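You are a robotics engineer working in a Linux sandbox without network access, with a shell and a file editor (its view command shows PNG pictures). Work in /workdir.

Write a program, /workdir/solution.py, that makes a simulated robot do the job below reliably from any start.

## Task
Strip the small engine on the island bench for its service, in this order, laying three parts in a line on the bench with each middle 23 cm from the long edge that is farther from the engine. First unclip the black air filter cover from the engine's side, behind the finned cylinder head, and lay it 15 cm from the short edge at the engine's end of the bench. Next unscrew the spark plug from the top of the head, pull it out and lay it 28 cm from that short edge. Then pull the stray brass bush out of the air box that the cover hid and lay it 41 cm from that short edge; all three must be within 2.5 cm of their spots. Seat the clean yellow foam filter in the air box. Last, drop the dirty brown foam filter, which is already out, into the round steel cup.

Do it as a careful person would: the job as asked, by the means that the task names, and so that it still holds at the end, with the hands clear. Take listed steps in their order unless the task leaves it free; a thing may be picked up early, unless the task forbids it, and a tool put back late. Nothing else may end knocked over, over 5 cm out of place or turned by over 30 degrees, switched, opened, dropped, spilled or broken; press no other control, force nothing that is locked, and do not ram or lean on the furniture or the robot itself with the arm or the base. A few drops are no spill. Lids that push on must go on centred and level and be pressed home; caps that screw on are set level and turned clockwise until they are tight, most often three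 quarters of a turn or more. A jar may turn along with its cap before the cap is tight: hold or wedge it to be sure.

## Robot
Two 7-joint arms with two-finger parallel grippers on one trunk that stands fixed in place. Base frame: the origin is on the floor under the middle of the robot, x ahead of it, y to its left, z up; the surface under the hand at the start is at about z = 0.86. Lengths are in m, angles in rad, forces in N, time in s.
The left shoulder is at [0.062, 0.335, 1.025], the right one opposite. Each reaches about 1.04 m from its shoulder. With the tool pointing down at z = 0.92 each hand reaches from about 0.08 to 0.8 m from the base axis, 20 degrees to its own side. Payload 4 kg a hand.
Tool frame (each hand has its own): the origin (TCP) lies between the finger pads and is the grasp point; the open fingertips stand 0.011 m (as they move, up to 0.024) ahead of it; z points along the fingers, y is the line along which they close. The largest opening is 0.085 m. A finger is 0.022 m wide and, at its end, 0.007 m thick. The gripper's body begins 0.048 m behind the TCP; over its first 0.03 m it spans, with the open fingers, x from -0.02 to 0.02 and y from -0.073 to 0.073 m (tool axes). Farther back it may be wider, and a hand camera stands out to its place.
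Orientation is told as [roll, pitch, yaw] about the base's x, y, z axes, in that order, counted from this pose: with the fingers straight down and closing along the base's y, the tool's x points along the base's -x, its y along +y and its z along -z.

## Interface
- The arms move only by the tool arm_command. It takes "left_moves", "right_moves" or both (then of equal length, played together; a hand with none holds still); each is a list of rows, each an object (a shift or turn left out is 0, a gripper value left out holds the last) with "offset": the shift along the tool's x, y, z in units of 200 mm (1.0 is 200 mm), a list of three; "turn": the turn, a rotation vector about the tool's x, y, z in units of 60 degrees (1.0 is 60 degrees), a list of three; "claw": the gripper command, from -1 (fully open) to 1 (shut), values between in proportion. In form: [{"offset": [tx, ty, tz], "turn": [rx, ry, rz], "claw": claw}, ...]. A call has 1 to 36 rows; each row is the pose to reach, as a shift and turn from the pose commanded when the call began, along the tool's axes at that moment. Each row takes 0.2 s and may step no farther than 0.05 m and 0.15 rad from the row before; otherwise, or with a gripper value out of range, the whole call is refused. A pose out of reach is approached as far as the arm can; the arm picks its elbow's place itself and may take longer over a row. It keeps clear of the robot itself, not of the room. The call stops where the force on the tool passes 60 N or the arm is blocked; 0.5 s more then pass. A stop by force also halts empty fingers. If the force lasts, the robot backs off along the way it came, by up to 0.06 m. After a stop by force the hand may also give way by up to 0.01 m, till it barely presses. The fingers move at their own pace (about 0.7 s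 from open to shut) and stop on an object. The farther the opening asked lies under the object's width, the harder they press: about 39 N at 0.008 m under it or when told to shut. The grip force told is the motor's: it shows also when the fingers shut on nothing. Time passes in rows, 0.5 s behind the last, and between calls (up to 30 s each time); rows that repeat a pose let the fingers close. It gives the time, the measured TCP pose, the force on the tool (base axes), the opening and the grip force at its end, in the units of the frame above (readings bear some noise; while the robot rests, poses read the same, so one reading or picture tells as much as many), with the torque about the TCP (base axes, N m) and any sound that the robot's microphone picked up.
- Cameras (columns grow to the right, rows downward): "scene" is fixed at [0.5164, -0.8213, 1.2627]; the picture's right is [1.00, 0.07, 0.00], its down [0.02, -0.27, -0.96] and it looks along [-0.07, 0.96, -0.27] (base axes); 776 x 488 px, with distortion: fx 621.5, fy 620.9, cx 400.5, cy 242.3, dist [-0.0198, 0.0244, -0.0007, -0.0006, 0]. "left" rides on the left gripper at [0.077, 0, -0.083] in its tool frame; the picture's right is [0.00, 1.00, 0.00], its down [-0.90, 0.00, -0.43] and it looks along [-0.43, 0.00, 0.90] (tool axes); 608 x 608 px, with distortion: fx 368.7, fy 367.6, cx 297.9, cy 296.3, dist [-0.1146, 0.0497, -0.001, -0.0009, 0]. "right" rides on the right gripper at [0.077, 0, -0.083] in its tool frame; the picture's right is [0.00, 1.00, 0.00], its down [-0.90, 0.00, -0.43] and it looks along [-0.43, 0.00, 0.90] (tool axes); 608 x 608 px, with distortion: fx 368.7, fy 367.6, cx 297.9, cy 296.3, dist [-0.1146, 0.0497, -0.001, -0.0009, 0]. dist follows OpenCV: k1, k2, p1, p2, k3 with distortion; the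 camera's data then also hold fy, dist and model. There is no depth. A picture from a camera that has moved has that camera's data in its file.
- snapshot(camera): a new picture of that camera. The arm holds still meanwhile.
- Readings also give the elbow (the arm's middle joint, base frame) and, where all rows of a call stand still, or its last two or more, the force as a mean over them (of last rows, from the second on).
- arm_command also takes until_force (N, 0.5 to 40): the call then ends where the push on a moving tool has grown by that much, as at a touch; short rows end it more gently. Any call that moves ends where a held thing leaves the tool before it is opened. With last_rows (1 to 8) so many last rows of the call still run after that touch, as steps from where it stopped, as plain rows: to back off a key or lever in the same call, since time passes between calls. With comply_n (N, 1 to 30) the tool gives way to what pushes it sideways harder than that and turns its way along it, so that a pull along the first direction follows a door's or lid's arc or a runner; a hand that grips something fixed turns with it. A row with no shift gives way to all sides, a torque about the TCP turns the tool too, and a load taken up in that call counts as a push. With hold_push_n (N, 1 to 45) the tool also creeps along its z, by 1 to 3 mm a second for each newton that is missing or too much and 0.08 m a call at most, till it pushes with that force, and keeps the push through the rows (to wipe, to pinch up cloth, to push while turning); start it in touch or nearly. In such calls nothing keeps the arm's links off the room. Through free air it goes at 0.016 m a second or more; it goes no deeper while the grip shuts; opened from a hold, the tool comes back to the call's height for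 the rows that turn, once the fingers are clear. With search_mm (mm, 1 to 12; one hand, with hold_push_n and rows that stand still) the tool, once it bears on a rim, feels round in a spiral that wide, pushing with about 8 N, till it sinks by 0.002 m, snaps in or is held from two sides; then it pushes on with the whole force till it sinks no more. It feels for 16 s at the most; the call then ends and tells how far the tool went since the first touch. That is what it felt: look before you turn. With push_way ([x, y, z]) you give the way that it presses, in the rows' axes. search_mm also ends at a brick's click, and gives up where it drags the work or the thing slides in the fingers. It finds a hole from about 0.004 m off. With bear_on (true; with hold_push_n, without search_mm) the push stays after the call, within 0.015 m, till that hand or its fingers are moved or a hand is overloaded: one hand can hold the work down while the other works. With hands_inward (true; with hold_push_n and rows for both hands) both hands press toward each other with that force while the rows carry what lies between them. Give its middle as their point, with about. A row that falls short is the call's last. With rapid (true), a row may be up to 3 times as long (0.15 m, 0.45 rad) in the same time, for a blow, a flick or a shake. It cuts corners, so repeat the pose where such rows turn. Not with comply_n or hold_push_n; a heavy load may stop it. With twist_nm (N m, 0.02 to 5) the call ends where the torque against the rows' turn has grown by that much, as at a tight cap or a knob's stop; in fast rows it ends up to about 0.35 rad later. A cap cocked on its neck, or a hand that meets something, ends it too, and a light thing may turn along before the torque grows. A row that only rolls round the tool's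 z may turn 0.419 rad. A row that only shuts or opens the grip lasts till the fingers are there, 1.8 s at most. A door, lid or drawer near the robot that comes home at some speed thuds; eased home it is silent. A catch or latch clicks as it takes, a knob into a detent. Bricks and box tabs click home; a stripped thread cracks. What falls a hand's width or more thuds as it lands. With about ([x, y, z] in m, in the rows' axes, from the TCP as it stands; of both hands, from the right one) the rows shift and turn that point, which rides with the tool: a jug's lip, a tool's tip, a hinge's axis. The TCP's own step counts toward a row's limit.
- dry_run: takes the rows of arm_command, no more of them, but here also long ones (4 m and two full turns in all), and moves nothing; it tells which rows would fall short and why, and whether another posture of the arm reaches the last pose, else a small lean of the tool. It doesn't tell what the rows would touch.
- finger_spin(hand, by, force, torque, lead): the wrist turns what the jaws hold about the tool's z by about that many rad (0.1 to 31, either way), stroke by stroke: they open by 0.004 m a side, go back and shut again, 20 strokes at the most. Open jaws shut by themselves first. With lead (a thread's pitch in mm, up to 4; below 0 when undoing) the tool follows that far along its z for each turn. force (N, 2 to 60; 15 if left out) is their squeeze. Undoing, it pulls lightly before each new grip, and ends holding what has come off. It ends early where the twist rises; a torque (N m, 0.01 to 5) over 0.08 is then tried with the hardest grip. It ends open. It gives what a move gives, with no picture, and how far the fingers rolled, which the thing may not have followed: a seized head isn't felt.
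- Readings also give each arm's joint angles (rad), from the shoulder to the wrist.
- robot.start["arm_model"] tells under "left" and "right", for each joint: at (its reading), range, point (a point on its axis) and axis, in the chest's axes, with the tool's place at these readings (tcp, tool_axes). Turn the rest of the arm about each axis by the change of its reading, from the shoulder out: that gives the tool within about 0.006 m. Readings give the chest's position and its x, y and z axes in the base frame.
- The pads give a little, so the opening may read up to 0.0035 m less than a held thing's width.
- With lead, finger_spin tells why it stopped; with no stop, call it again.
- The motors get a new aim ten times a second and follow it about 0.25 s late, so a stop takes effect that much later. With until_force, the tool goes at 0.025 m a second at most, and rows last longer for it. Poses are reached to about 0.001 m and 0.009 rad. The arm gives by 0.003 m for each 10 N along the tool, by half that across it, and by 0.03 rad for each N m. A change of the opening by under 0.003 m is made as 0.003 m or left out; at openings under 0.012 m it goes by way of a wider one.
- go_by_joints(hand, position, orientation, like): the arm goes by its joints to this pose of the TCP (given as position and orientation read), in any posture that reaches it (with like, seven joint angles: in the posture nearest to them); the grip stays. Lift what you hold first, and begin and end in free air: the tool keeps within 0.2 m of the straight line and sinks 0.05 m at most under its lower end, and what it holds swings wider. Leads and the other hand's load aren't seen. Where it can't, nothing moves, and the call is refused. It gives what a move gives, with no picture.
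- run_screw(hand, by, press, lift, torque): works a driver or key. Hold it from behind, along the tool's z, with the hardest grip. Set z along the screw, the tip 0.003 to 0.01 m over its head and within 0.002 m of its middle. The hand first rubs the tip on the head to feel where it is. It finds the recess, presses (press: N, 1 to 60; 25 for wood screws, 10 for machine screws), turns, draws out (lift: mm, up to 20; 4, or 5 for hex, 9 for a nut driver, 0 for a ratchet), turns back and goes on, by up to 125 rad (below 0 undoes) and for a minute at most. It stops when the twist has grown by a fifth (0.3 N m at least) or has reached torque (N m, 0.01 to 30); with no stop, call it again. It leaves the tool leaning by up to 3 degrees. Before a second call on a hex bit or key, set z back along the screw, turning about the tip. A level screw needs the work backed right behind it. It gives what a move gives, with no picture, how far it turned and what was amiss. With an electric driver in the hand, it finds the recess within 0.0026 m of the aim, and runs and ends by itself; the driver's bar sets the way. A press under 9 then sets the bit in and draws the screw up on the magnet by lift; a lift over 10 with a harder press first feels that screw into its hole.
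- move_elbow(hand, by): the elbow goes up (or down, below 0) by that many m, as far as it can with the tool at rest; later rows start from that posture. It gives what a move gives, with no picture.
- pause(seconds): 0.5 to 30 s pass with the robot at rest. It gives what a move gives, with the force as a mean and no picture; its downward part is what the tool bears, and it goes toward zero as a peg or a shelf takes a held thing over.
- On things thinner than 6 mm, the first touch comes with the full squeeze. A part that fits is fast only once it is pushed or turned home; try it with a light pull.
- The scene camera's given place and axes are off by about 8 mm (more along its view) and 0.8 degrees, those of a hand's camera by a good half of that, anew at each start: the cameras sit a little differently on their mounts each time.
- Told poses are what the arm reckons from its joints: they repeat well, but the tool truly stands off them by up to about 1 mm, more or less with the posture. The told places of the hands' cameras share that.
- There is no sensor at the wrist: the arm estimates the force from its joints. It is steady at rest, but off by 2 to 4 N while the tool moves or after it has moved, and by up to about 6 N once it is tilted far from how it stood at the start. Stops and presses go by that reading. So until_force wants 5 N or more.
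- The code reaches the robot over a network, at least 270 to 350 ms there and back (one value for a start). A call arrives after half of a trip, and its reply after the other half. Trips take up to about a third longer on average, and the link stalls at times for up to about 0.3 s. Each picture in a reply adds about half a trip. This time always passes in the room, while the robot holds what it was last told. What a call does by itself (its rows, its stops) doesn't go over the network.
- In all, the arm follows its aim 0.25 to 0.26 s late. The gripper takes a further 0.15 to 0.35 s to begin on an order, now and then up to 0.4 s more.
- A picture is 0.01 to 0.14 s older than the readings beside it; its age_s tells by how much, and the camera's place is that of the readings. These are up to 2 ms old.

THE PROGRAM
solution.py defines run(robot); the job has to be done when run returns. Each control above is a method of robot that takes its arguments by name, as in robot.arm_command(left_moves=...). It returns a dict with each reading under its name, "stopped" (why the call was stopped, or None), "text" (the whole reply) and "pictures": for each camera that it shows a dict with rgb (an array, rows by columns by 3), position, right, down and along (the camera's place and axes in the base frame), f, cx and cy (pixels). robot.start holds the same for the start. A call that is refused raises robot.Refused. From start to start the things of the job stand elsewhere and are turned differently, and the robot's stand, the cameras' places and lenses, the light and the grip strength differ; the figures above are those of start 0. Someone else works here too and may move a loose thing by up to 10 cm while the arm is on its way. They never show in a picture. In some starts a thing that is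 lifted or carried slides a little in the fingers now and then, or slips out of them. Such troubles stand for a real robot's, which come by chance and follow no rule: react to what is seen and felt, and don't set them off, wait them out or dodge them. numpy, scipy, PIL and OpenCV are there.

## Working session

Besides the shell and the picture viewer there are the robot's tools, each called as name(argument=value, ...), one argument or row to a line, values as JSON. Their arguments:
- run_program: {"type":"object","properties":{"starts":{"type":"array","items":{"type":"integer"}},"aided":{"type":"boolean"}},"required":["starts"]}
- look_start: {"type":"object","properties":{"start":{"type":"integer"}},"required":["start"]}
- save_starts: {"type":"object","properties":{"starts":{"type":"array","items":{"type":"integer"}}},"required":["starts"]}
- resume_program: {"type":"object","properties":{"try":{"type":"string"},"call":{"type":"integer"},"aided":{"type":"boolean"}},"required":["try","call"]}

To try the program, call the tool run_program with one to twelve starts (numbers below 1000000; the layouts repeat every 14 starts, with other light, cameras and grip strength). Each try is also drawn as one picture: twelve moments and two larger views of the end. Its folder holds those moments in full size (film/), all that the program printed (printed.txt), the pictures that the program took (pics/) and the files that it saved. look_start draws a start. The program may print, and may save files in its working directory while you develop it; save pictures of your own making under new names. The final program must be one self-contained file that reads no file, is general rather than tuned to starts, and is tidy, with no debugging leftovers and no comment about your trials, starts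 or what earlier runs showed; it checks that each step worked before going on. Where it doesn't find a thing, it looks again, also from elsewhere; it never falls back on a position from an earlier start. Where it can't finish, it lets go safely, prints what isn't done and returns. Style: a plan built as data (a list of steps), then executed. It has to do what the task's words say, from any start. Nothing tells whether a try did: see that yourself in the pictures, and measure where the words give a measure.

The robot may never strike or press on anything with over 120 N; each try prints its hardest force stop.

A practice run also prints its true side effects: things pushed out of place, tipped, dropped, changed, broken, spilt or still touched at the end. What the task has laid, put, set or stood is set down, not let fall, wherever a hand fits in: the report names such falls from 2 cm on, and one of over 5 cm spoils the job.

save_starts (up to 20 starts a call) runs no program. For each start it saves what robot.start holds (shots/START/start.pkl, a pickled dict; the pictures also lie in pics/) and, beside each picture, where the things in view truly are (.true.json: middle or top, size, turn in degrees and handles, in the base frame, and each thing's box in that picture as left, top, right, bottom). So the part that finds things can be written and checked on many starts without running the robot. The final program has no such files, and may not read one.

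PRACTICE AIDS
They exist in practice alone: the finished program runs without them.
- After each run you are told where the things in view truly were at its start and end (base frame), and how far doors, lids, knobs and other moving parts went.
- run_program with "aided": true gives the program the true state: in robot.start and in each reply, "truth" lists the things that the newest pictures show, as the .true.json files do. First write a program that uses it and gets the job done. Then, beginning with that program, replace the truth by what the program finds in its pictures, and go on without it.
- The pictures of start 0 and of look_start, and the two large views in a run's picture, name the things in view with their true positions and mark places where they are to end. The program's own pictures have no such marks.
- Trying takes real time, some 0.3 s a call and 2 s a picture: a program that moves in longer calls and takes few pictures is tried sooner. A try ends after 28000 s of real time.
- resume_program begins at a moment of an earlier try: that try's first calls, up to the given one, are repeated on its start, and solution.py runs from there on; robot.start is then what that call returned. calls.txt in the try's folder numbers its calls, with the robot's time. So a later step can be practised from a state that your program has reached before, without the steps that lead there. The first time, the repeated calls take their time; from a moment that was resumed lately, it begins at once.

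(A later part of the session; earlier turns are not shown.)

```bash
cd /workdir; cat > dev/lg.sh <<'EOF'
#!/bin/bash
# lg.sh run from to
awk -v a=$2 -v b=$3 '($1+0>=a && $1+0<=b) || $1=="PRINT"' runs/$1/log.txt | sed -E 's/ q \[[^]]*\]//; s/stopped in row ([0-9]+) \([a-z]+ hand\): the force on the tool changed.*/TOUCH \1/' | cut -c1-${4:-210}
EOF
chmod +x dev/lg.sh; dev/lg.sh 007_start8 1 175 170 | grep -v SNAP | head -120; dev/lg.sh 007_start11 125 150 | grep -v PRINT; ls runs/007_start11/*_r.pkl | head -20
```

```text
2 survey/sight_first/look_at/travel/park/travel/move l t 5.2 [0.343, 0.3611, 1.2316] [0.0, 0.005, 2.351] F [1.0, 0.6, 0.2] gap 0.0851 0.0  
3 survey/sight_first/look_at/travel/park/travel/move l t 8.1 [0.3501, 0.4499, 1.2196] [-0.003, 0.0, -2.759] F [2.1, 1.6, -2.3] gap 0.0851 0.0  
4 survey/sight_first/look_at/travel/move r t 13.0 [0.3424, -0.1951, 1.2242] [0.017, 0.124, -2.616] F [-1.1, 0.9, 0.4] gap 0.0851 0.1  
5 survey/sight_first/look_at/travel/move r t 14.6 [0.3369, -0.2191, 1.2184] [-0.049, 0.14, 3.138] F [-1.3, 0.0, 0.6] gap 0.0851 0.0  
7 survey/look_at/travel/move r t 19.3 [0.2685, -0.2805, 1.1316] [0.147, 0.047, -1.45] F [0.1, -1.2, -0.7] gap 0.0851 0.0  
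9 survey/look_at/travel/park/travel/move r t 24.7 [0.2945, -0.4305, 1.1889] [-0.014, 0.023, 3.011] F [-0.7, 0.8, -1.9] gap 0.0851 0.0  
10 survey/look_at/travel/park/travel/move r t 26.3 [0.2995, -0.4599, 1.2001] [0.002, -0.005, 2.653] F [0.9, 0.5, -0.6] gap 0.0851 0.1  
11 survey/look_at/travel/move l t 31.0 [0.262, -0.0661, 1.1879] [-0.004, 0.146, 2.035] F [0.4, 2.3, -2.5] gap 0.0851 0.0  
13 survey/sight_first/look_at/travel/move l t 35.3 [0.3775, 0.2823, 1.2527] [0.026, 0.145, -3.141] F [0.7, 0.4, -0.8] gap 0.0851 0.0  
15 survey/travel/move l t 40.0 [0.4148, 0.2736, 1.161] [0.002, -0.003, 1.567] F [2.0, 0.0, -1.3] gap 0.0851 0.3  
17 survey/travel/move l t 45.3 [0.4146, 0.2741, 1.1608] [0.001, 0.0, -2.093] F [1.1, 1.2, -0.9] gap 0.0851 0.0  
18 survey/travel/move l t 46.9 [0.4147, 0.2741, 1.1608] [0.003, 0.0, -1.569] F [0.2, 0.5, -1.5] gap 0.0851 0.1  
20 survey/look_at/travel/move l t 51.1 [0.3897, 0.2866, 1.1833] [0.018, 0.145, 3.14] F [0.7, -0.3, -1.9] gap 0.0851 0.1  
22 strip/unclip_cover/travel/move l t 54.2 [0.5295, 0.3068, 1.1292] [0.002, -0.002, 3.14] F [0.7, 0.9, -1.1] gap 0.0851 0.0  
23 strip/unclip_cover/take/grip l t 55.9 [0.529, 0.3065, 1.1294] [0.002, 0.0, 3.14] F [0.5, 0.9, -1.1] gap 0.04 0.0  
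24 strip/unclip_cover/take/move l t 57.0 [0.5284, 0.306, 1.0997] [0.004, 0.0, 3.14] F [2.0, 0.6, -1.4] gap 0.04 0.0  
25 strip/unclip_cover/take/lower/move l t 59.4 [0.5292, 0.3065, 1.0593] [0.002, 0.0, 3.14] F [-0.4, 0.2, -1.0] gap 0.04 0.0  
26 strip/unclip_cover/take/grip l t 61.1 [0.5294, 0.3053, 1.0594] [0.005, 0.0, -3.136] F [-0.3, -2.1, 0.2] gap 0.0121 35.8  
27 strip/unclip_cover/move l t 62.9 [0.5289, 0.3069, 1.0815] [0.002, 0.0, -3.134] F [1.8, 1.2, -1.0] gap 0.0121 35.8  ['heard: pop']
28 strip/set_down/carry/travel/move l t 67.8 [0.3496, -0.0988, 0.9626] [0.0, 0.0, 3.142] F [1.8, 2.4, -1.2] gap 0.0121 35.8  
29 strip/set_down/carry/travel/move l t 68.8 [0.3497, -0.0998, 0.9486] [0.002, 0.0, 3.142] F [1.6, 2.9, -1.2] gap 0.0121 35.9  
30 strip/set_down/touch_down/move l t 69.8 [0.3498, -0.0999, 0.9171] [0.004, 0.0, 3.141] F [1.2, 1.5, -2.4] gap 0.0121 35.7  
31 strip/set_down/touch_down/move l t 71.8 [0.3492, -0.0994, 0.8988] [0.004, 0.0, 3.14] F [0.8, 1.7, -1.2] gap 0.0121 35.6 TOUCH 6
32 strip/set_down/release/grip l t 73.2 [0.35, -0.0994, 0.8989] [-0.005, 0.0, 3.142] F [0.2, 1.4, -2.5] gap 0.018 0.0  
33 strip/set_down/release/grip l t 74.7 [0.35, -0.0994, 0.8989] [-0.005, 0.002, 3.142] F [0.2, 1.3, -2.6] gap 0.0396 0.1  
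34 strip/set_down/move l t 76.1 [0.3501, -0.0996, 0.9584] [-0.005, 0.002, 3.142] F [0.2, 2.5, -4.3] gap 0.0396 0.1  
35 lies_on_spot/look_on_bench/look_at/travel/move l t 79.5 [0.3075, -0.0369, 1.0071] [-0.005, 0.15, 2.155] F [-0.7, 0.4, -1.5] gap 0.04 0.1  
36 lies_on_spot/look_on_bench/look_at/look/grip l t 81.4 [0.3074, -0.037, 1.0073] [-0.005, 0.15, 2.157] F [-0.7, 0.4, -1.5] gap 0.0851 0.0  
38 strip/unscrew_plug/travel/move l t 85.7 [0.4189, 0.2721, 1.1362] [-0.002, -0.005, 2.098] F [-0.4, 1.7, 0.2] gap 0.0851 0.0  
39 strip/unscrew_plug/grip l t 87.5 [0.4188, 0.2717, 1.1362] [-0.002, -0.007, 2.098] F [-0.5, 1.6, 0.2] gap 0.0405 0.0  
40 strip/unscrew_plug/lower/move l t 90.8 [0.4188, 0.2707, 1.0758] [0.0, -0.007, 2.096] F [0.9, 2.9, -0.3] gap 0.0405 0.1  
41 strip/unscrew_plug/grip l t 92.4 [0.4195, 0.2714, 1.0759] [-0.005, 0.004, 2.098] F [3.3, 2.5, -0.3] gap 0.0209 36.1  
42 strip/unscrew_plug/move l t 96.3 [0.4197, 0.2689, 1.0763] [0.002, 0.0, -2.094] F [2.1, -2.9, -2.1] gap 0.0209 35.4  
43 strip/unscrew_plug/move l t 97.3 [0.4197, 0.2689, 1.0763] [0.002, 0.0, -2.093] F [4.4, -2.0, -8.1] gap 0.0209 35.1  
44 strip/unscrew_plug/move l t 98.4 [0.4197, 0.2689, 1.0763] [0.002, 0.0, -2.093] F [3.8, -2.0, -2.0] gap 0.0205 35.9  
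45 strip/unscrew_plug/grip l t 100.3 [0.4197, 0.2688, 1.0762] [0.002, 0.0, -2.089] F [0.3, 1.0, -1.9] gap 0.0363 0.1  
46 strip/unscrew_plug/move l t 104.1 [0.4202, 0.2699, 1.0758] [-0.002, 0.002, 2.094] F [0.6, -0.1, -2.3] gap 0.0363 0.1  
47 strip/unscrew_plug/grip l t 105.5 [0.4206, 0.2701, 1.0759] [-0.002, 0.002, 2.098] F [2.0, 0.9, -1.6] gap 0.0205 35.7  
48 strip/unscrew_plug/move l t 109.4 [0.4206, 0.2699, 1.0763] [0.002, 0.002, -2.089] F [0.0, 1.4, 1.5] gap 0.0205 36.4  
49 strip/unscrew_plug/move l t 110.4 [0.4206, 0.2699, 1.0763] [0.002, 0.002, -2.091] F [0.8, 0.9, -8.3] gap 0.0205 35.7  
50 strip/unscrew_plug/move l t 111.6 [0.4206, 0.2699, 1.0763] [0.002, 0.002, -2.092] F [-1.0, 1.0, 0.4] gap 0.0205 36.1  
51 strip/unscrew_plug/grip l t 113.0 [0.4206, 0.27, 1.0751] [0.002, 0.002, -2.092] F [-0.2, 1.4, -1.4] gap 0.0363 0.0  
52 strip/unscrew_plug/move l t 117.0 [0.4208, 0.2696, 1.0752] [0.004, 0.002, 2.096] F [-0.1, 1.3, -2.4] gap 0.0363 0.1  
53 strip/unscrew_plug/grip l t 118.5 [0.4209, 0.2698, 1.0752] [0.004, 0.002, 2.096] F [0.6, 1.5, -2.4] gap 0.0205 35.8  
54 strip/unscrew_plug/move l t 122.3 [0.4208, 0.2705, 1.0756] [0.004, 0.002, -2.086] F [1.1, 4.9, 0.8] gap 0.0205 35.6  
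55 strip/unscrew_plug/move l t 123.4 [0.4209, 0.2705, 1.0756] [0.002, 0.002, -2.086] F [2.5, 4.4, -7.0] gap 0.0205 36.2  
56 strip/unscrew_plug/move l t 124.4 [0.4208, 0.2705, 1.0756] [0.002, 0.002, -2.086] F [1.5, 4.7, -1.2] gap 0.0205 35.4  
57 strip/unscrew_plug/grip l t 126.2 [0.4205, 0.2697, 1.0755] [0.002, -0.003, -2.089] F [-1.0, 0.0, -0.9] gap 0.0363 0.0  
58 strip/unscrew_plug/move l t 130.2 [0.4207, 0.27, 1.0749] [0.0, 0.002, 2.1] F [-0.8, 1.8, -2.1] gap 0.0363 0.1  
59 strip/unscrew_plug/grip l t 131.6 [0.4207, 0.27, 1.0749] [0.0, 0.0, 2.098] F [-0.7, 1.8, -2.0] gap 0.0205 35.6  
60 strip/unscrew_plug/move l t 135.4 [0.4207, 0.2702, 1.0753] [0.002, 0.002, -2.091] F [0.9, -0.5, -2.1] gap 0.0205 35.7  
61 strip/unscrew_plug/move l t 136.5 [0.4207, 0.2702, 1.0753] [0.0, 0.002, -2.093] F [1.8, -1.0, -12.1] gap 0.0205 35.8  
62 strip/unscrew_plug/move l t 137.5 [0.4207, 0.2702, 1.0753] [0.002, 0.002, -2.093] F [-0.2, -0.7, -2.2] gap 0.0205 35.4  
63 strip/unscrew_plug/grip l t 139.0 [0.4207, 0.2702, 1.0753] [0.002, 0.002, -2.093] F [0.7, -0.7, -2.2] gap 0.0363 0.1  
64 strip/unscrew_plug/move l t 142.8 [0.4204, 0.2701, 1.0749] [0.0, -0.004, 2.089] F [1.9, 0.8, -0.5] gap 0.0363 0.2  
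65 strip/unscrew_plug/grip l t 144.4 [0.4206, 0.2702, 1.075] [0.0, -0.003, 2.092] F [2.6, 1.3, -0.4] gap 0.0205 35.8  
66 strip/unscrew_plug/move l t 148.3 [0.4203, 0.27, 1.0752] [-0.002, -0.004, -2.094] F [0.7, 0.6, -1.4] gap 0.0205 35.3  
67 strip/unscrew_plug/move l t 149.3 [0.4202, 0.2702, 1.0793] [0.0, -0.004, -2.096] F [0.5, 0.3, -1.7] gap 0.0205 36.3  
68 strip/unscrew_plug/move l t 151.0 [0.4205, 0.2703, 1.0992] [-0.002, -0.004, -2.096] F [0.3, 0.4, -1.7] gap 0.0205 36.4  
69 strip/set_down/carry/travel/move l t 156.0 [0.46, 0.0213, 0.9859] [0.492, 0.614, 3.091] F [0.1, 0.3, -1.6] gap 0.0205 35.8  
70 strip/set_down/carry/travel/move l t 159.0 [0.4763, -0.0974, 0.9332] [0.005, 1.131, 2.342] F [-0.5, -0.9, -0.8] gap 0.0205 36.3  
71 strip/set_down/touch_down/move l t 160.3 [0.477, -0.0968, 0.9003] [0.005, 1.131, 2.342] F [0.0, -0.6, -3.1] gap 0.0205 35.8  
72 strip/set_down/touch_down/move l t 162.3 [0.478, -0.0969, 0.8827] [0.005, 1.131, 2.342] F [0.7, -1.2, -1.7] gap 0.0205 36.2 TOUCH 6
73 strip/set_down/release/grip l t 163.8 [0.4772, -0.0961, 0.8826] [0.005, 1.131, 2.344] F [1.0, -2.2, -2.7] gap 0.0264 0.0  
74 strip/set_down/release/grip l t 165.2 [0.4773, -0.0961, 0.8829] [0.005, 1.133, 2.342] F [1.0, -2.3, -2.7] gap 0.0451 0.1  
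75 strip/set_down/move l t 166.7 [0.4774, -0.0964, 0.9431] [0.005, 1.131, 2.342] F [0.2, -1.5, -2.1] gap 0.0451 0.0  
76 lies_on_spot/look_on_bench/look_at/travel/move l t 171.4 [0.4263, -0.045, 1.0076] [-0.006, 0.15, 2.333] F [-0.7, 0.7, 0.0] gap 0.0451 0.0  
77 lies_on_spot/look_on_bench/look_at/look/grip l t 173.1 [0.4266, -0.0453, 1.0074] [-0.006, 0.148, 2.333] F [-0.8, 0.7, 0.4] gap 0.0851 0.1  
79 strip/pull_bush/look_at/travel/move l t 177.4 [0.4558, 0.3061, 1.1319] [0.009, 0.15, 3.138] F [2.0, 0.1, -1.1] gap 0.0851 0.1  
81 strip/pull_bush/move l t 179.2 [0.5236, 0.3076, 1.1077] [0.016, 0.241, -3.135] F [0.7, -0.1, -0.8] gap 0.0851 0.0  
82 strip/pull_bush/take/grip l t 181.1 [0.5231, 0.3071, 1.1072] [0.01, 0.25, -3.136] F [0.6, -0.3, -1.6] gap 0.0385 0.0  
83 strip/pull_bush/take/move l t 182.3 [0.5237, 0.3071, 1.0567] [0.01, 0.25, -3.136] F [0.4, 0.0, 0.2] gap 0.0385 0.0  
84 strip/pull_bush/take/lower/move l t 184.8 [0.5235, 0.307, 1.0175] [0.017, 0.253, 3.14] F [-0.2, 1.4, -2.8] gap 0.0385 0.1  
85 strip/pull_bush/take/grip l t 186.4 [0.5233, 0.3068, 1.0179] [0.019, 0.255, 3.14] F [-0.1, 1.5, -2.2] gap 0.0255 35.7  
86 strip/pull_bush/move l t 187.8 [0.5241, 0.3067, 1.0677] [0.017, 0.253, 3.14] F [0.9, 0.8, -1.6] gap 0.0255 36.0  
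87 strip/set_down/carry/travel/move l t 192.9 [0.6058, -0.0959, 0.9372] [0.016, 0.25, 2.535] F [-0.1, -1.0, -3.4] gap 0.0255 35.7  
88 strip/set_down/touch_down/move l t 193.9 [0.6061, -0.0971, 0.9089] [0.016, 0.253, 2.534] F [-0.7, -0.3, -0.2] gap 0.0255 35.9  
89 strip/set_down/touch_down/move l t 196.0 [0.6059, -0.0966, 0.8888] [0.016, 0.251, 2.534] F [1.0, 1.1, -0.7] gap 0.0255 35.8 TOUCH 6
90 strip/set_down/release/grip l t 197.5 [0.6053, -0.0959, 0.8886] [0.016, 0.251, 2.534] F [1.1, 1.3, -1.9] gap 0.0317 0.1  
91 strip/set_down/release/grip l t 198.9 [0.6053, -0.096, 0.8887] [0.016, 0.251, 2.534] F [1.1, 1.2, -1.9] gap 0.0396 0.1  
92 strip/set_down/move l t 200.2 [0.6045, -0.0958, 0.9485] [0.016, 0.251, 2.534] F [0.2, 0.4, -2.7] gap 0.0396 0.1  
93 lies_on_spot/look_on_bench/look_at/travel/move l t 202.0 [0.5433, -0.0477, 1.0022] [-0.003, 0.209, 2.468] F [-0.2, 0.5, -1.7] gap 0.0396 0.0  
94 lies_on_spot/look_on_bench/look_at/look/grip l t 203.7 [0.5438, -0.0476, 1.0023] [-0.003, 0.208, 2.47] F [-0.7, 0.1, -1.0] gap 0.0851 0.1  
96 seat_filter/fetch/locate/look_on_bench/look_at/travel/move l t 207.6 [0.2666, 0.1116, 1.1312] [0.0, 0.154, 2.318] F [1.3, 1.9, -1.6] gap 0.0851 0.0  
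98 seat_filter/fetch/travel/move l t 210.8 [0.3185, 0.0517, 0.9739] [-0.005, -0.002, -3.107] F [1.1, 1.5, -0.3] gap 0.0851 0.2  
100 seat_filter/fetch/take/grip l t 212.9 [0.3185, 0.0515, 0.9744] [-0.003, 0.0, -3.107] F [1.2, 1.4, -0.8] gap 0.0825 0.1  
101 seat_filter/fetch/take/move l t 214.2 [0.32, 0.0516, 0.9336] [-0.005, -0.002, 3.135] F [1.5, 0.8, -0.6] gap 0.0825 0.1  
102 seat_filter/fetch/take/lower/move l t 216.7 [0.3195, 0.0508, 0.8942] [-0.005, 0.0, 3.135] F [-0.1, 0.9, -0.8] gap 0.0825 0.1  
103 seat_filter/fetch/take/grip l t 218.4 [0.3199, 0.0501, 0.8952] [0.005, 0.0, 3.135] F [0.5, 1.7, 1.0] gap 0.0473 4.2  
104 seat_filter/carry/travel/move l t 223.2 [0.5311, 0.3061, 1.0764] [0.005, -0.003, -3.141] F [0.9, 2.6, -0.9] gap 0.0469 2.3  
105 _run_code/seat_filter/move l t 225.5 [0.5314, 0.3051, 1.0412] [0.004, -0.003, 3.142] F [1.1, 0.0, -1.6] gap 0.0469 2.3  
106 seat_filter/release/grip l t 226.9 [0.5314, 0.3052, 1.0416] [0.003, -0.003, -3.142] F [1.0, 0.1, -1.6] gap 0.0581 0.7  
107 seat_filter/release/grip l t 228.3 [0.5314, 0.3052, 1.0416] [0.003, -0.003, -3.142] F [1.1, 0.0, -1.5] gap 0.0719 0.0  
108 _run_code/seat_filter/move l t 229.6 [0.5309, 0.3051, 1.0869] [0.004, 0.0, -3.142] F [0.5, 0.8, -2.2] gap 0.0719 0.0  
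109 _run_code/seat_filter/grip l t 231.2 [0.5307, 0.3048, 1.0867] [0.004, 0.0, 3.142] F [0.5, 0.6, -1.5] gap 0.0304 0.2  
110 seat_filter/touch_down/move l t 232.3 [0.5307, 0.3051, 1.0532] [0.004, 0.002, -3.142] F [0.9, 2.3, -1.6] gap 0.0304 0.0  
111 seat_filter/touch_down/move l t 234.3 [0.5311, 0.3048, 1.0352] [-0.002, 0.002, 3.141] F [1.5, 0.7, 1.3] gap 0.0304 0.4 TOUCH 6
112 _run_code/seat_filter/move l t 235.5 [0.5304, 0.3055, 1.0945] [-0.002, 0.004, 3.141] F [0.8, 1.0, -1.8] gap 0.0304 0.1  
113 filter_is_seated/look_at/travel/move l t 237.5 [0.455, 0.3062, 1.1311] [0.009, 0.147, -3.14] F [1.2, 0.1, -1.3] gap 0.0304 0.1  
114 filter_is_seated/look_at/look/grip l t 239.2 [0.4555, 0.306, 1.1309] [0.009, 0.147, -3.14] F [1.2, 0.3, -1.9] gap 0.0851 0.1  
116 locate/look_on_bench/look_at/travel/park/travel/move l t 242.6 [0.3502, 0.4503, 1.2203] [0.0, -0.002, -2.756] F [2.7, 1.1, 0.2] gap 0.0851 0.0  
117 discard_filter/locate_cup/locate/look_on_bench/look_at/travel/move r t 245.2 [0.3274, -0.2668, 1.0669] [0.004, 0.145, -2.889] F [0.0, 0.0, 1.5] gap 0.0851 0.0  
119 discard_filter/fetch/locate/look_on_bench/look_at/travel/move r t 249.3 [0.6282, -0.2185, 1.0587] [-0.003, 0.242, -2.939] F [-0.5, -0.3, 0.1] gap 0.0851 0.0  
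121 discard_filter/fetch/travel/move r t 251.8 [0.7214, -0.1978, 0.9681] [-0.003, 0.024, 3.105] F [-0.5, 1.5, 0.0] gap 0.0851 0.0  
123 discard_filter/fetch/take/grip r t 253.9 [0.7214, -0.1975, 0.9688] [-0.003, 0.026, 3.107] F [0.0, 1.1, 0.0] gap 0.0825 0.1  
124 discard_filter/fetch/take/move r t 255.1 [0.721, -0.196, 0.9279] [-0.009, 0.017, -3.122] F [-0.4, -1.4, 0.5] gap 0.0825 0.1  
125 discard_filter/fetch/take/lower/move r t 257.6 [0.7215, -0.1967, 0.8885] [-0.002, 0.023, -3.123] F [-0.2, 0.1, -0.4] gap 0.0825 0.0  
126 discard_filter/fetch/take/grip r t 259.2 [0.7215, -0.1969, 0.8899] [-0.002, 0.023, -3.123] F [0.5, -1.3, 0.1] gap 0.0473 4.1  
127 discard_filter/look_on_bench/look_at/travel/move r t 263.5 [0.323, -0.2717, 1.0268] [-0.002, 0.155, -2.908] F [0.0, -1.1, -0.2] gap 0.0473 3.2  
129 discard_filter/carry/travel/move r t 265.9 [0.3992, -0.2521, 0.9644] [0.002, 0.017, -2.901] F [-0.1, -0.3, -0.5] gap 0.0473 3.1  
130 _run_code/discard_filter/move r t 268.1 [0.3987, -0.2519, 0.9297] [0.002, 0.017, -2.901] F [-0.1, -0.3, -0.3] gap 0.0473 2.7  
131 discard_filter/release/grip r t 269.7 [0.3988, -0.2518, 0.9299] [0.002, 0.017, -2.901] F [0.1, -0.2, -0.4] gap 0.0719 0.0  
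132 _run_code/discard_filter/move r t 271.0 [0.3984, -0.2519, 0.9901] [0.002, 0.021, -2.901] F [-1.6, 0.6, -0.6] gap 0.0719 0.0  
133 filter_is_in_cup/locate/look_on_bench/look_at/travel/move r t 272.6 [0.3224, -0.2713, 1.0681] [-0.007, 0.153, -2.901] F [-0.6, -1.5, -0.7] gap 0.0719 0.1  
134 filter_is_in_cup/locate/look_on_bench/look_at/look/grip r t 274.1 [0.3227, -0.2713, 1.0678] [-0.007, 0.15, -2.901] F [-0.7, -1.5, -0.6] gap 0.0851 0.1  
136 lies_on_spot/look_on_bench/look_at/travel/park/travel/move r t 277.1 [0.2997, -0.4603, 1.2004] [0.0, -0.002, 2.658] F [-0.4, 0.7, -1.3] gap 0.0851 0.1  
137 lies_on_spot/look_on_bench/look_at/travel/move l t 282.6 [0.3078, -0.036, 1.008] [0.002, 0.152, 2.156] F [0.8, 0.6, -0.4] gap 0.0851 0.0  
139 lies_on_spot/look_on_bench/look_at/travel/move l t 285.6 [0.426, -0.0457, 1.0074] [0.002, 0.148, 2.33] F [1.2, 2.2, -0.9] gap 0.0851 0.1  
141 lies_on_spot/look_on_bench/look_at/travel/move l t 288.1 [0.5428, -0.0474, 1.0027] [0.003, 0.21, 2.468] F [1.9, 0.8, -2.0] gap 0.0851 0.1  
143 filter_is_seated/look_at/travel/move l t 293.4 [0.455, 0.3059, 1.1314] [0.007, 0.15, -3.142] F [0.3, 0.0, -1.5] gap 0.0851 0.1  
125 discard_filter/fetch/take/move r t 251.7 [0.7712, -0.1533, 0.9316] [-0.056, 0.209, 3.133] F [0.1, -1.6, 0.6] gap 0.0824 0.0  
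126 discard_filter/fetch/take/lower/move r t 254.1 [0.7703, -0.1535, 0.8917] [-0.058, 0.216, 3.133] F [-1.4, -0.6, 3.0] gap 0.0824 0.0  
127 discard_filter/fetch/take/grip r t 255.7 [0.7704, -0.1533, 0.8934] [-0.06, 0.218, 3.133] F [-0.8, -1.8, 2.9] gap 0.0473 4.1  
128 discard_filter/look_on_bench/look_at/travel/move r t 260.5 [0.2731, -0.2111, 1.0264] [0.005, 0.155, -2.606] F [0.2, -0.5, 0.0] gap 0.0467 2.3  
129 discard_filter/look_on_bench/look_at/look SNAP [('air filte', [0.4, -0.048, 0.876], 0), ('sooty spa', [0.525, -0.05, 0.87], 90), ('new foam ', [0.579, 0.355, 1.001], None), ('dirty foa', [0.273, -0.21, 1.00
130 discard_filter/locate_cup/locate/look_on_bench/look_at/travel/move r t 262.2 [0.2726, -0.2115, 1.0675] [0.003, 0.152, -2.607] F [0.5, -0.8, -2.2] gap 0.0467 2.3  
131 discard_filter/locate_cup/locate/look_on_bench/look_at/look SNAP [('air filte', [0.4, -0.048, 0.876], 0), ('sooty spa', [0.525, -0.05, 0.87], 90), ('new foam ', [0.579, 0.355, 1.001], None), ('dirty foa', [
132 discard_filter/locate_cup/locate/look_on_bench/look_at/travel/move r t 264.2 [0.3125, -0.1966, 1.0669] [0.002, 0.148, -2.641] F [0.1, -1.0, 2.3] gap 0.0467 2.2  
133 discard_filter/locate_cup/locate/look_on_bench/look_at/look SNAP [('air filte', [0.4, -0.048, 0.876], 0), ('sooty spa', [0.525, -0.05, 0.87], 90), ('new foam ', [0.579, 0.355, 1.001], None), ('dirty foa', [
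134 discard_filter/locate_cup/locate/look_on_bench/look_at/travel/move r t 266.7 [0.3259, -0.0645, 1.0671] [-0.002, 0.152, -2.346] F [1.5, -0.7, 1.7] gap 0.0467 2.9  
135 discard_filter/locate_cup/locate/look_on_bench/look_at/look SNAP [('air filte', [0.4, -0.048, 0.876], 0), ('sooty spa', [0.525, -0.05, 0.87], 90), ('new foam ', [0.579, 0.355, 1.001], None), ('dirty foa', [
136 discard_filter/locate_cup/locate/look_on_bench/look_at/travel/move r t 270.0 [0.5177, -0.1833, 1.0671] [0.0, 0.152, -2.82] F [1.0, -0.2, 1.2] gap 0.0467 2.3  
137 discard_filter/locate_cup/locate/look_on_bench/look_at/look SNAP [('air filte', [0.4, -0.048, 0.876], 0), ('sooty spa', [0.525, -0.05, 0.87], 90), ('bronze bu', [0.661, -0.047, 0.866], 0), ('new foam ', [0.
138 discard_filter/locate_cup/locate/look_on_bench/look_at/travel/move r t 272.5 [0.5244, -0.0485, 1.0677] [0.003, 0.148, -2.585] F [0.3, 0.0, 0.4] gap 0.0467 2.1  
139 discard_filter/locate_cup/locate/look_on_bench/look_at/look SNAP [('air filte', [0.4, -0.048, 0.876], 0), ('sooty spa', [0.525, -0.05, 0.87], 90), ('bronze bu', [0.661, -0.047, 0.866], 0), ('new foam ', [0.
140 discard_filter/locate_cup/locate/look_on_bench/look_at/travel/move r t 275.7 [0.3379, 0.0749, 1.0684] [0.0, 0.15, -2.163] F [0.1, -2.3, -0.3] gap 0.0467 2.6  
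141 discard_filter/locate_cup/locate/look_on_bench/look_at/look SNAP [('air filte', [0.4, -0.048, 0.876], 0), ('sooty spa', [0.525, -0.05, 0.87], 90), ('new foam ', [0.579, 0.355, 1.001], None), ('dirty foa', [
142 discard_filter/locate_cup/locate/look_on_bench/look_at/travel/move r t 278.4 [0.5034, 0.0631, 1.0472] [-0.007, 0.347, -2.403] F [0.6, -1.4, 1.9] gap 0.0467 2.1  
143 discard_filter/locate_cup/locate/look_on_bench/look_at/look SNAP [('air filte', [0.4, -0.048, 0.876], 0), ('sooty spa', [0.525, -0.05, 0.87], 90), ('bronze bu', [0.661, -0.047, 0.866], 0), ('new foam ', [0.
144 discard_filter/locate_cup/locate/look_on_bench/look_at/travel/move r t 282.0 [0.6617, -0.1907, 1.029] [0.002, 0.487, -2.904] F [0.0, -0.2, 0.9] gap 0.0467 2.1  
145 discard_filter/locate_cup/locate/look_on_bench/look_at/look SNAP [('air filte', [0.4, -0.048, 0.876], 0), ('sooty spa', [0.525, -0.05, 0.87], 90), ('bronze bu', [0.661, -0.047, 0.866], 0), ('new foam ', [0.
146 discard_filter/locate_cup/locate/look_on_bench/look_at/travel/move r t 284.4 [0.6492, -0.0747, 1.008] [0.002, 0.635, -2.726] F [1.2, -1.9, 0.6] gap 0.0467 2.3  
147 discard_filter/locate_cup/locate/look_on_bench/look_at/look SNAP [('air filte', [0.4, -0.048, 0.876], 0), ('sooty spa', [0.525, -0.05, 0.87], 90), ('new foam ', [0.579, 0.355, 1.001], None), ('dirty foa', [
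148 discard_filter/locate_cup/locate/look_on_bench/look_at/travel/move r t 286.7 [0.6385, 0.0367, 0.9681] [0.0, 0.85, -2.571] F [2.0, -3.8, 2.5] gap 0.0467 2.9  
149 discard_filter/locate_cup/locate/look_on_bench/look_at/look SNAP [('air filte', [0.4, -0.048, 0.876], 0), ('sooty spa', [0.525, -0.05, 0.87], 90), ('new foam ', [0.579, 0.355, 1.001], None), ('dirty foa', [
150 discard_filter/locate_cup/locate/look_on_bench/look_at/travel/move r t 291.2 [0.272, -0.2113, 1.0682] [0.0, 0.159, -2.607] F [-0.9, -0.1, -1.9] gap 0.0467 2.2  
runs/007_start11/001_r.pkl
runs/007_start11/006_r.pkl
runs/007_start11/008_r.pkl
runs/007_start11/117_r.pkl
runs/007_start11/119_r.pkl
runs/007_start11/121_r.pkl
runs/007_start11/123_r.pkl
runs/007_start11/129_r.pkl
runs/007_start11/131_r.pkl
runs/007_start11/133_r.pkl
runs/007_start11/135_r.pkl
runs/007_start11/137_r.pkl
runs/007_start11/139_r.pkl
runs/007_start11/141_r.pkl
runs/007_start11/143_r.pkl
runs/007_start11/145_r.pkl
runs/007_start11/147_r.pkl
runs/007_start11/149_r.pkl
runs/007_start11/151_r.pkl
runs/007_start11/153_r.pkl
```

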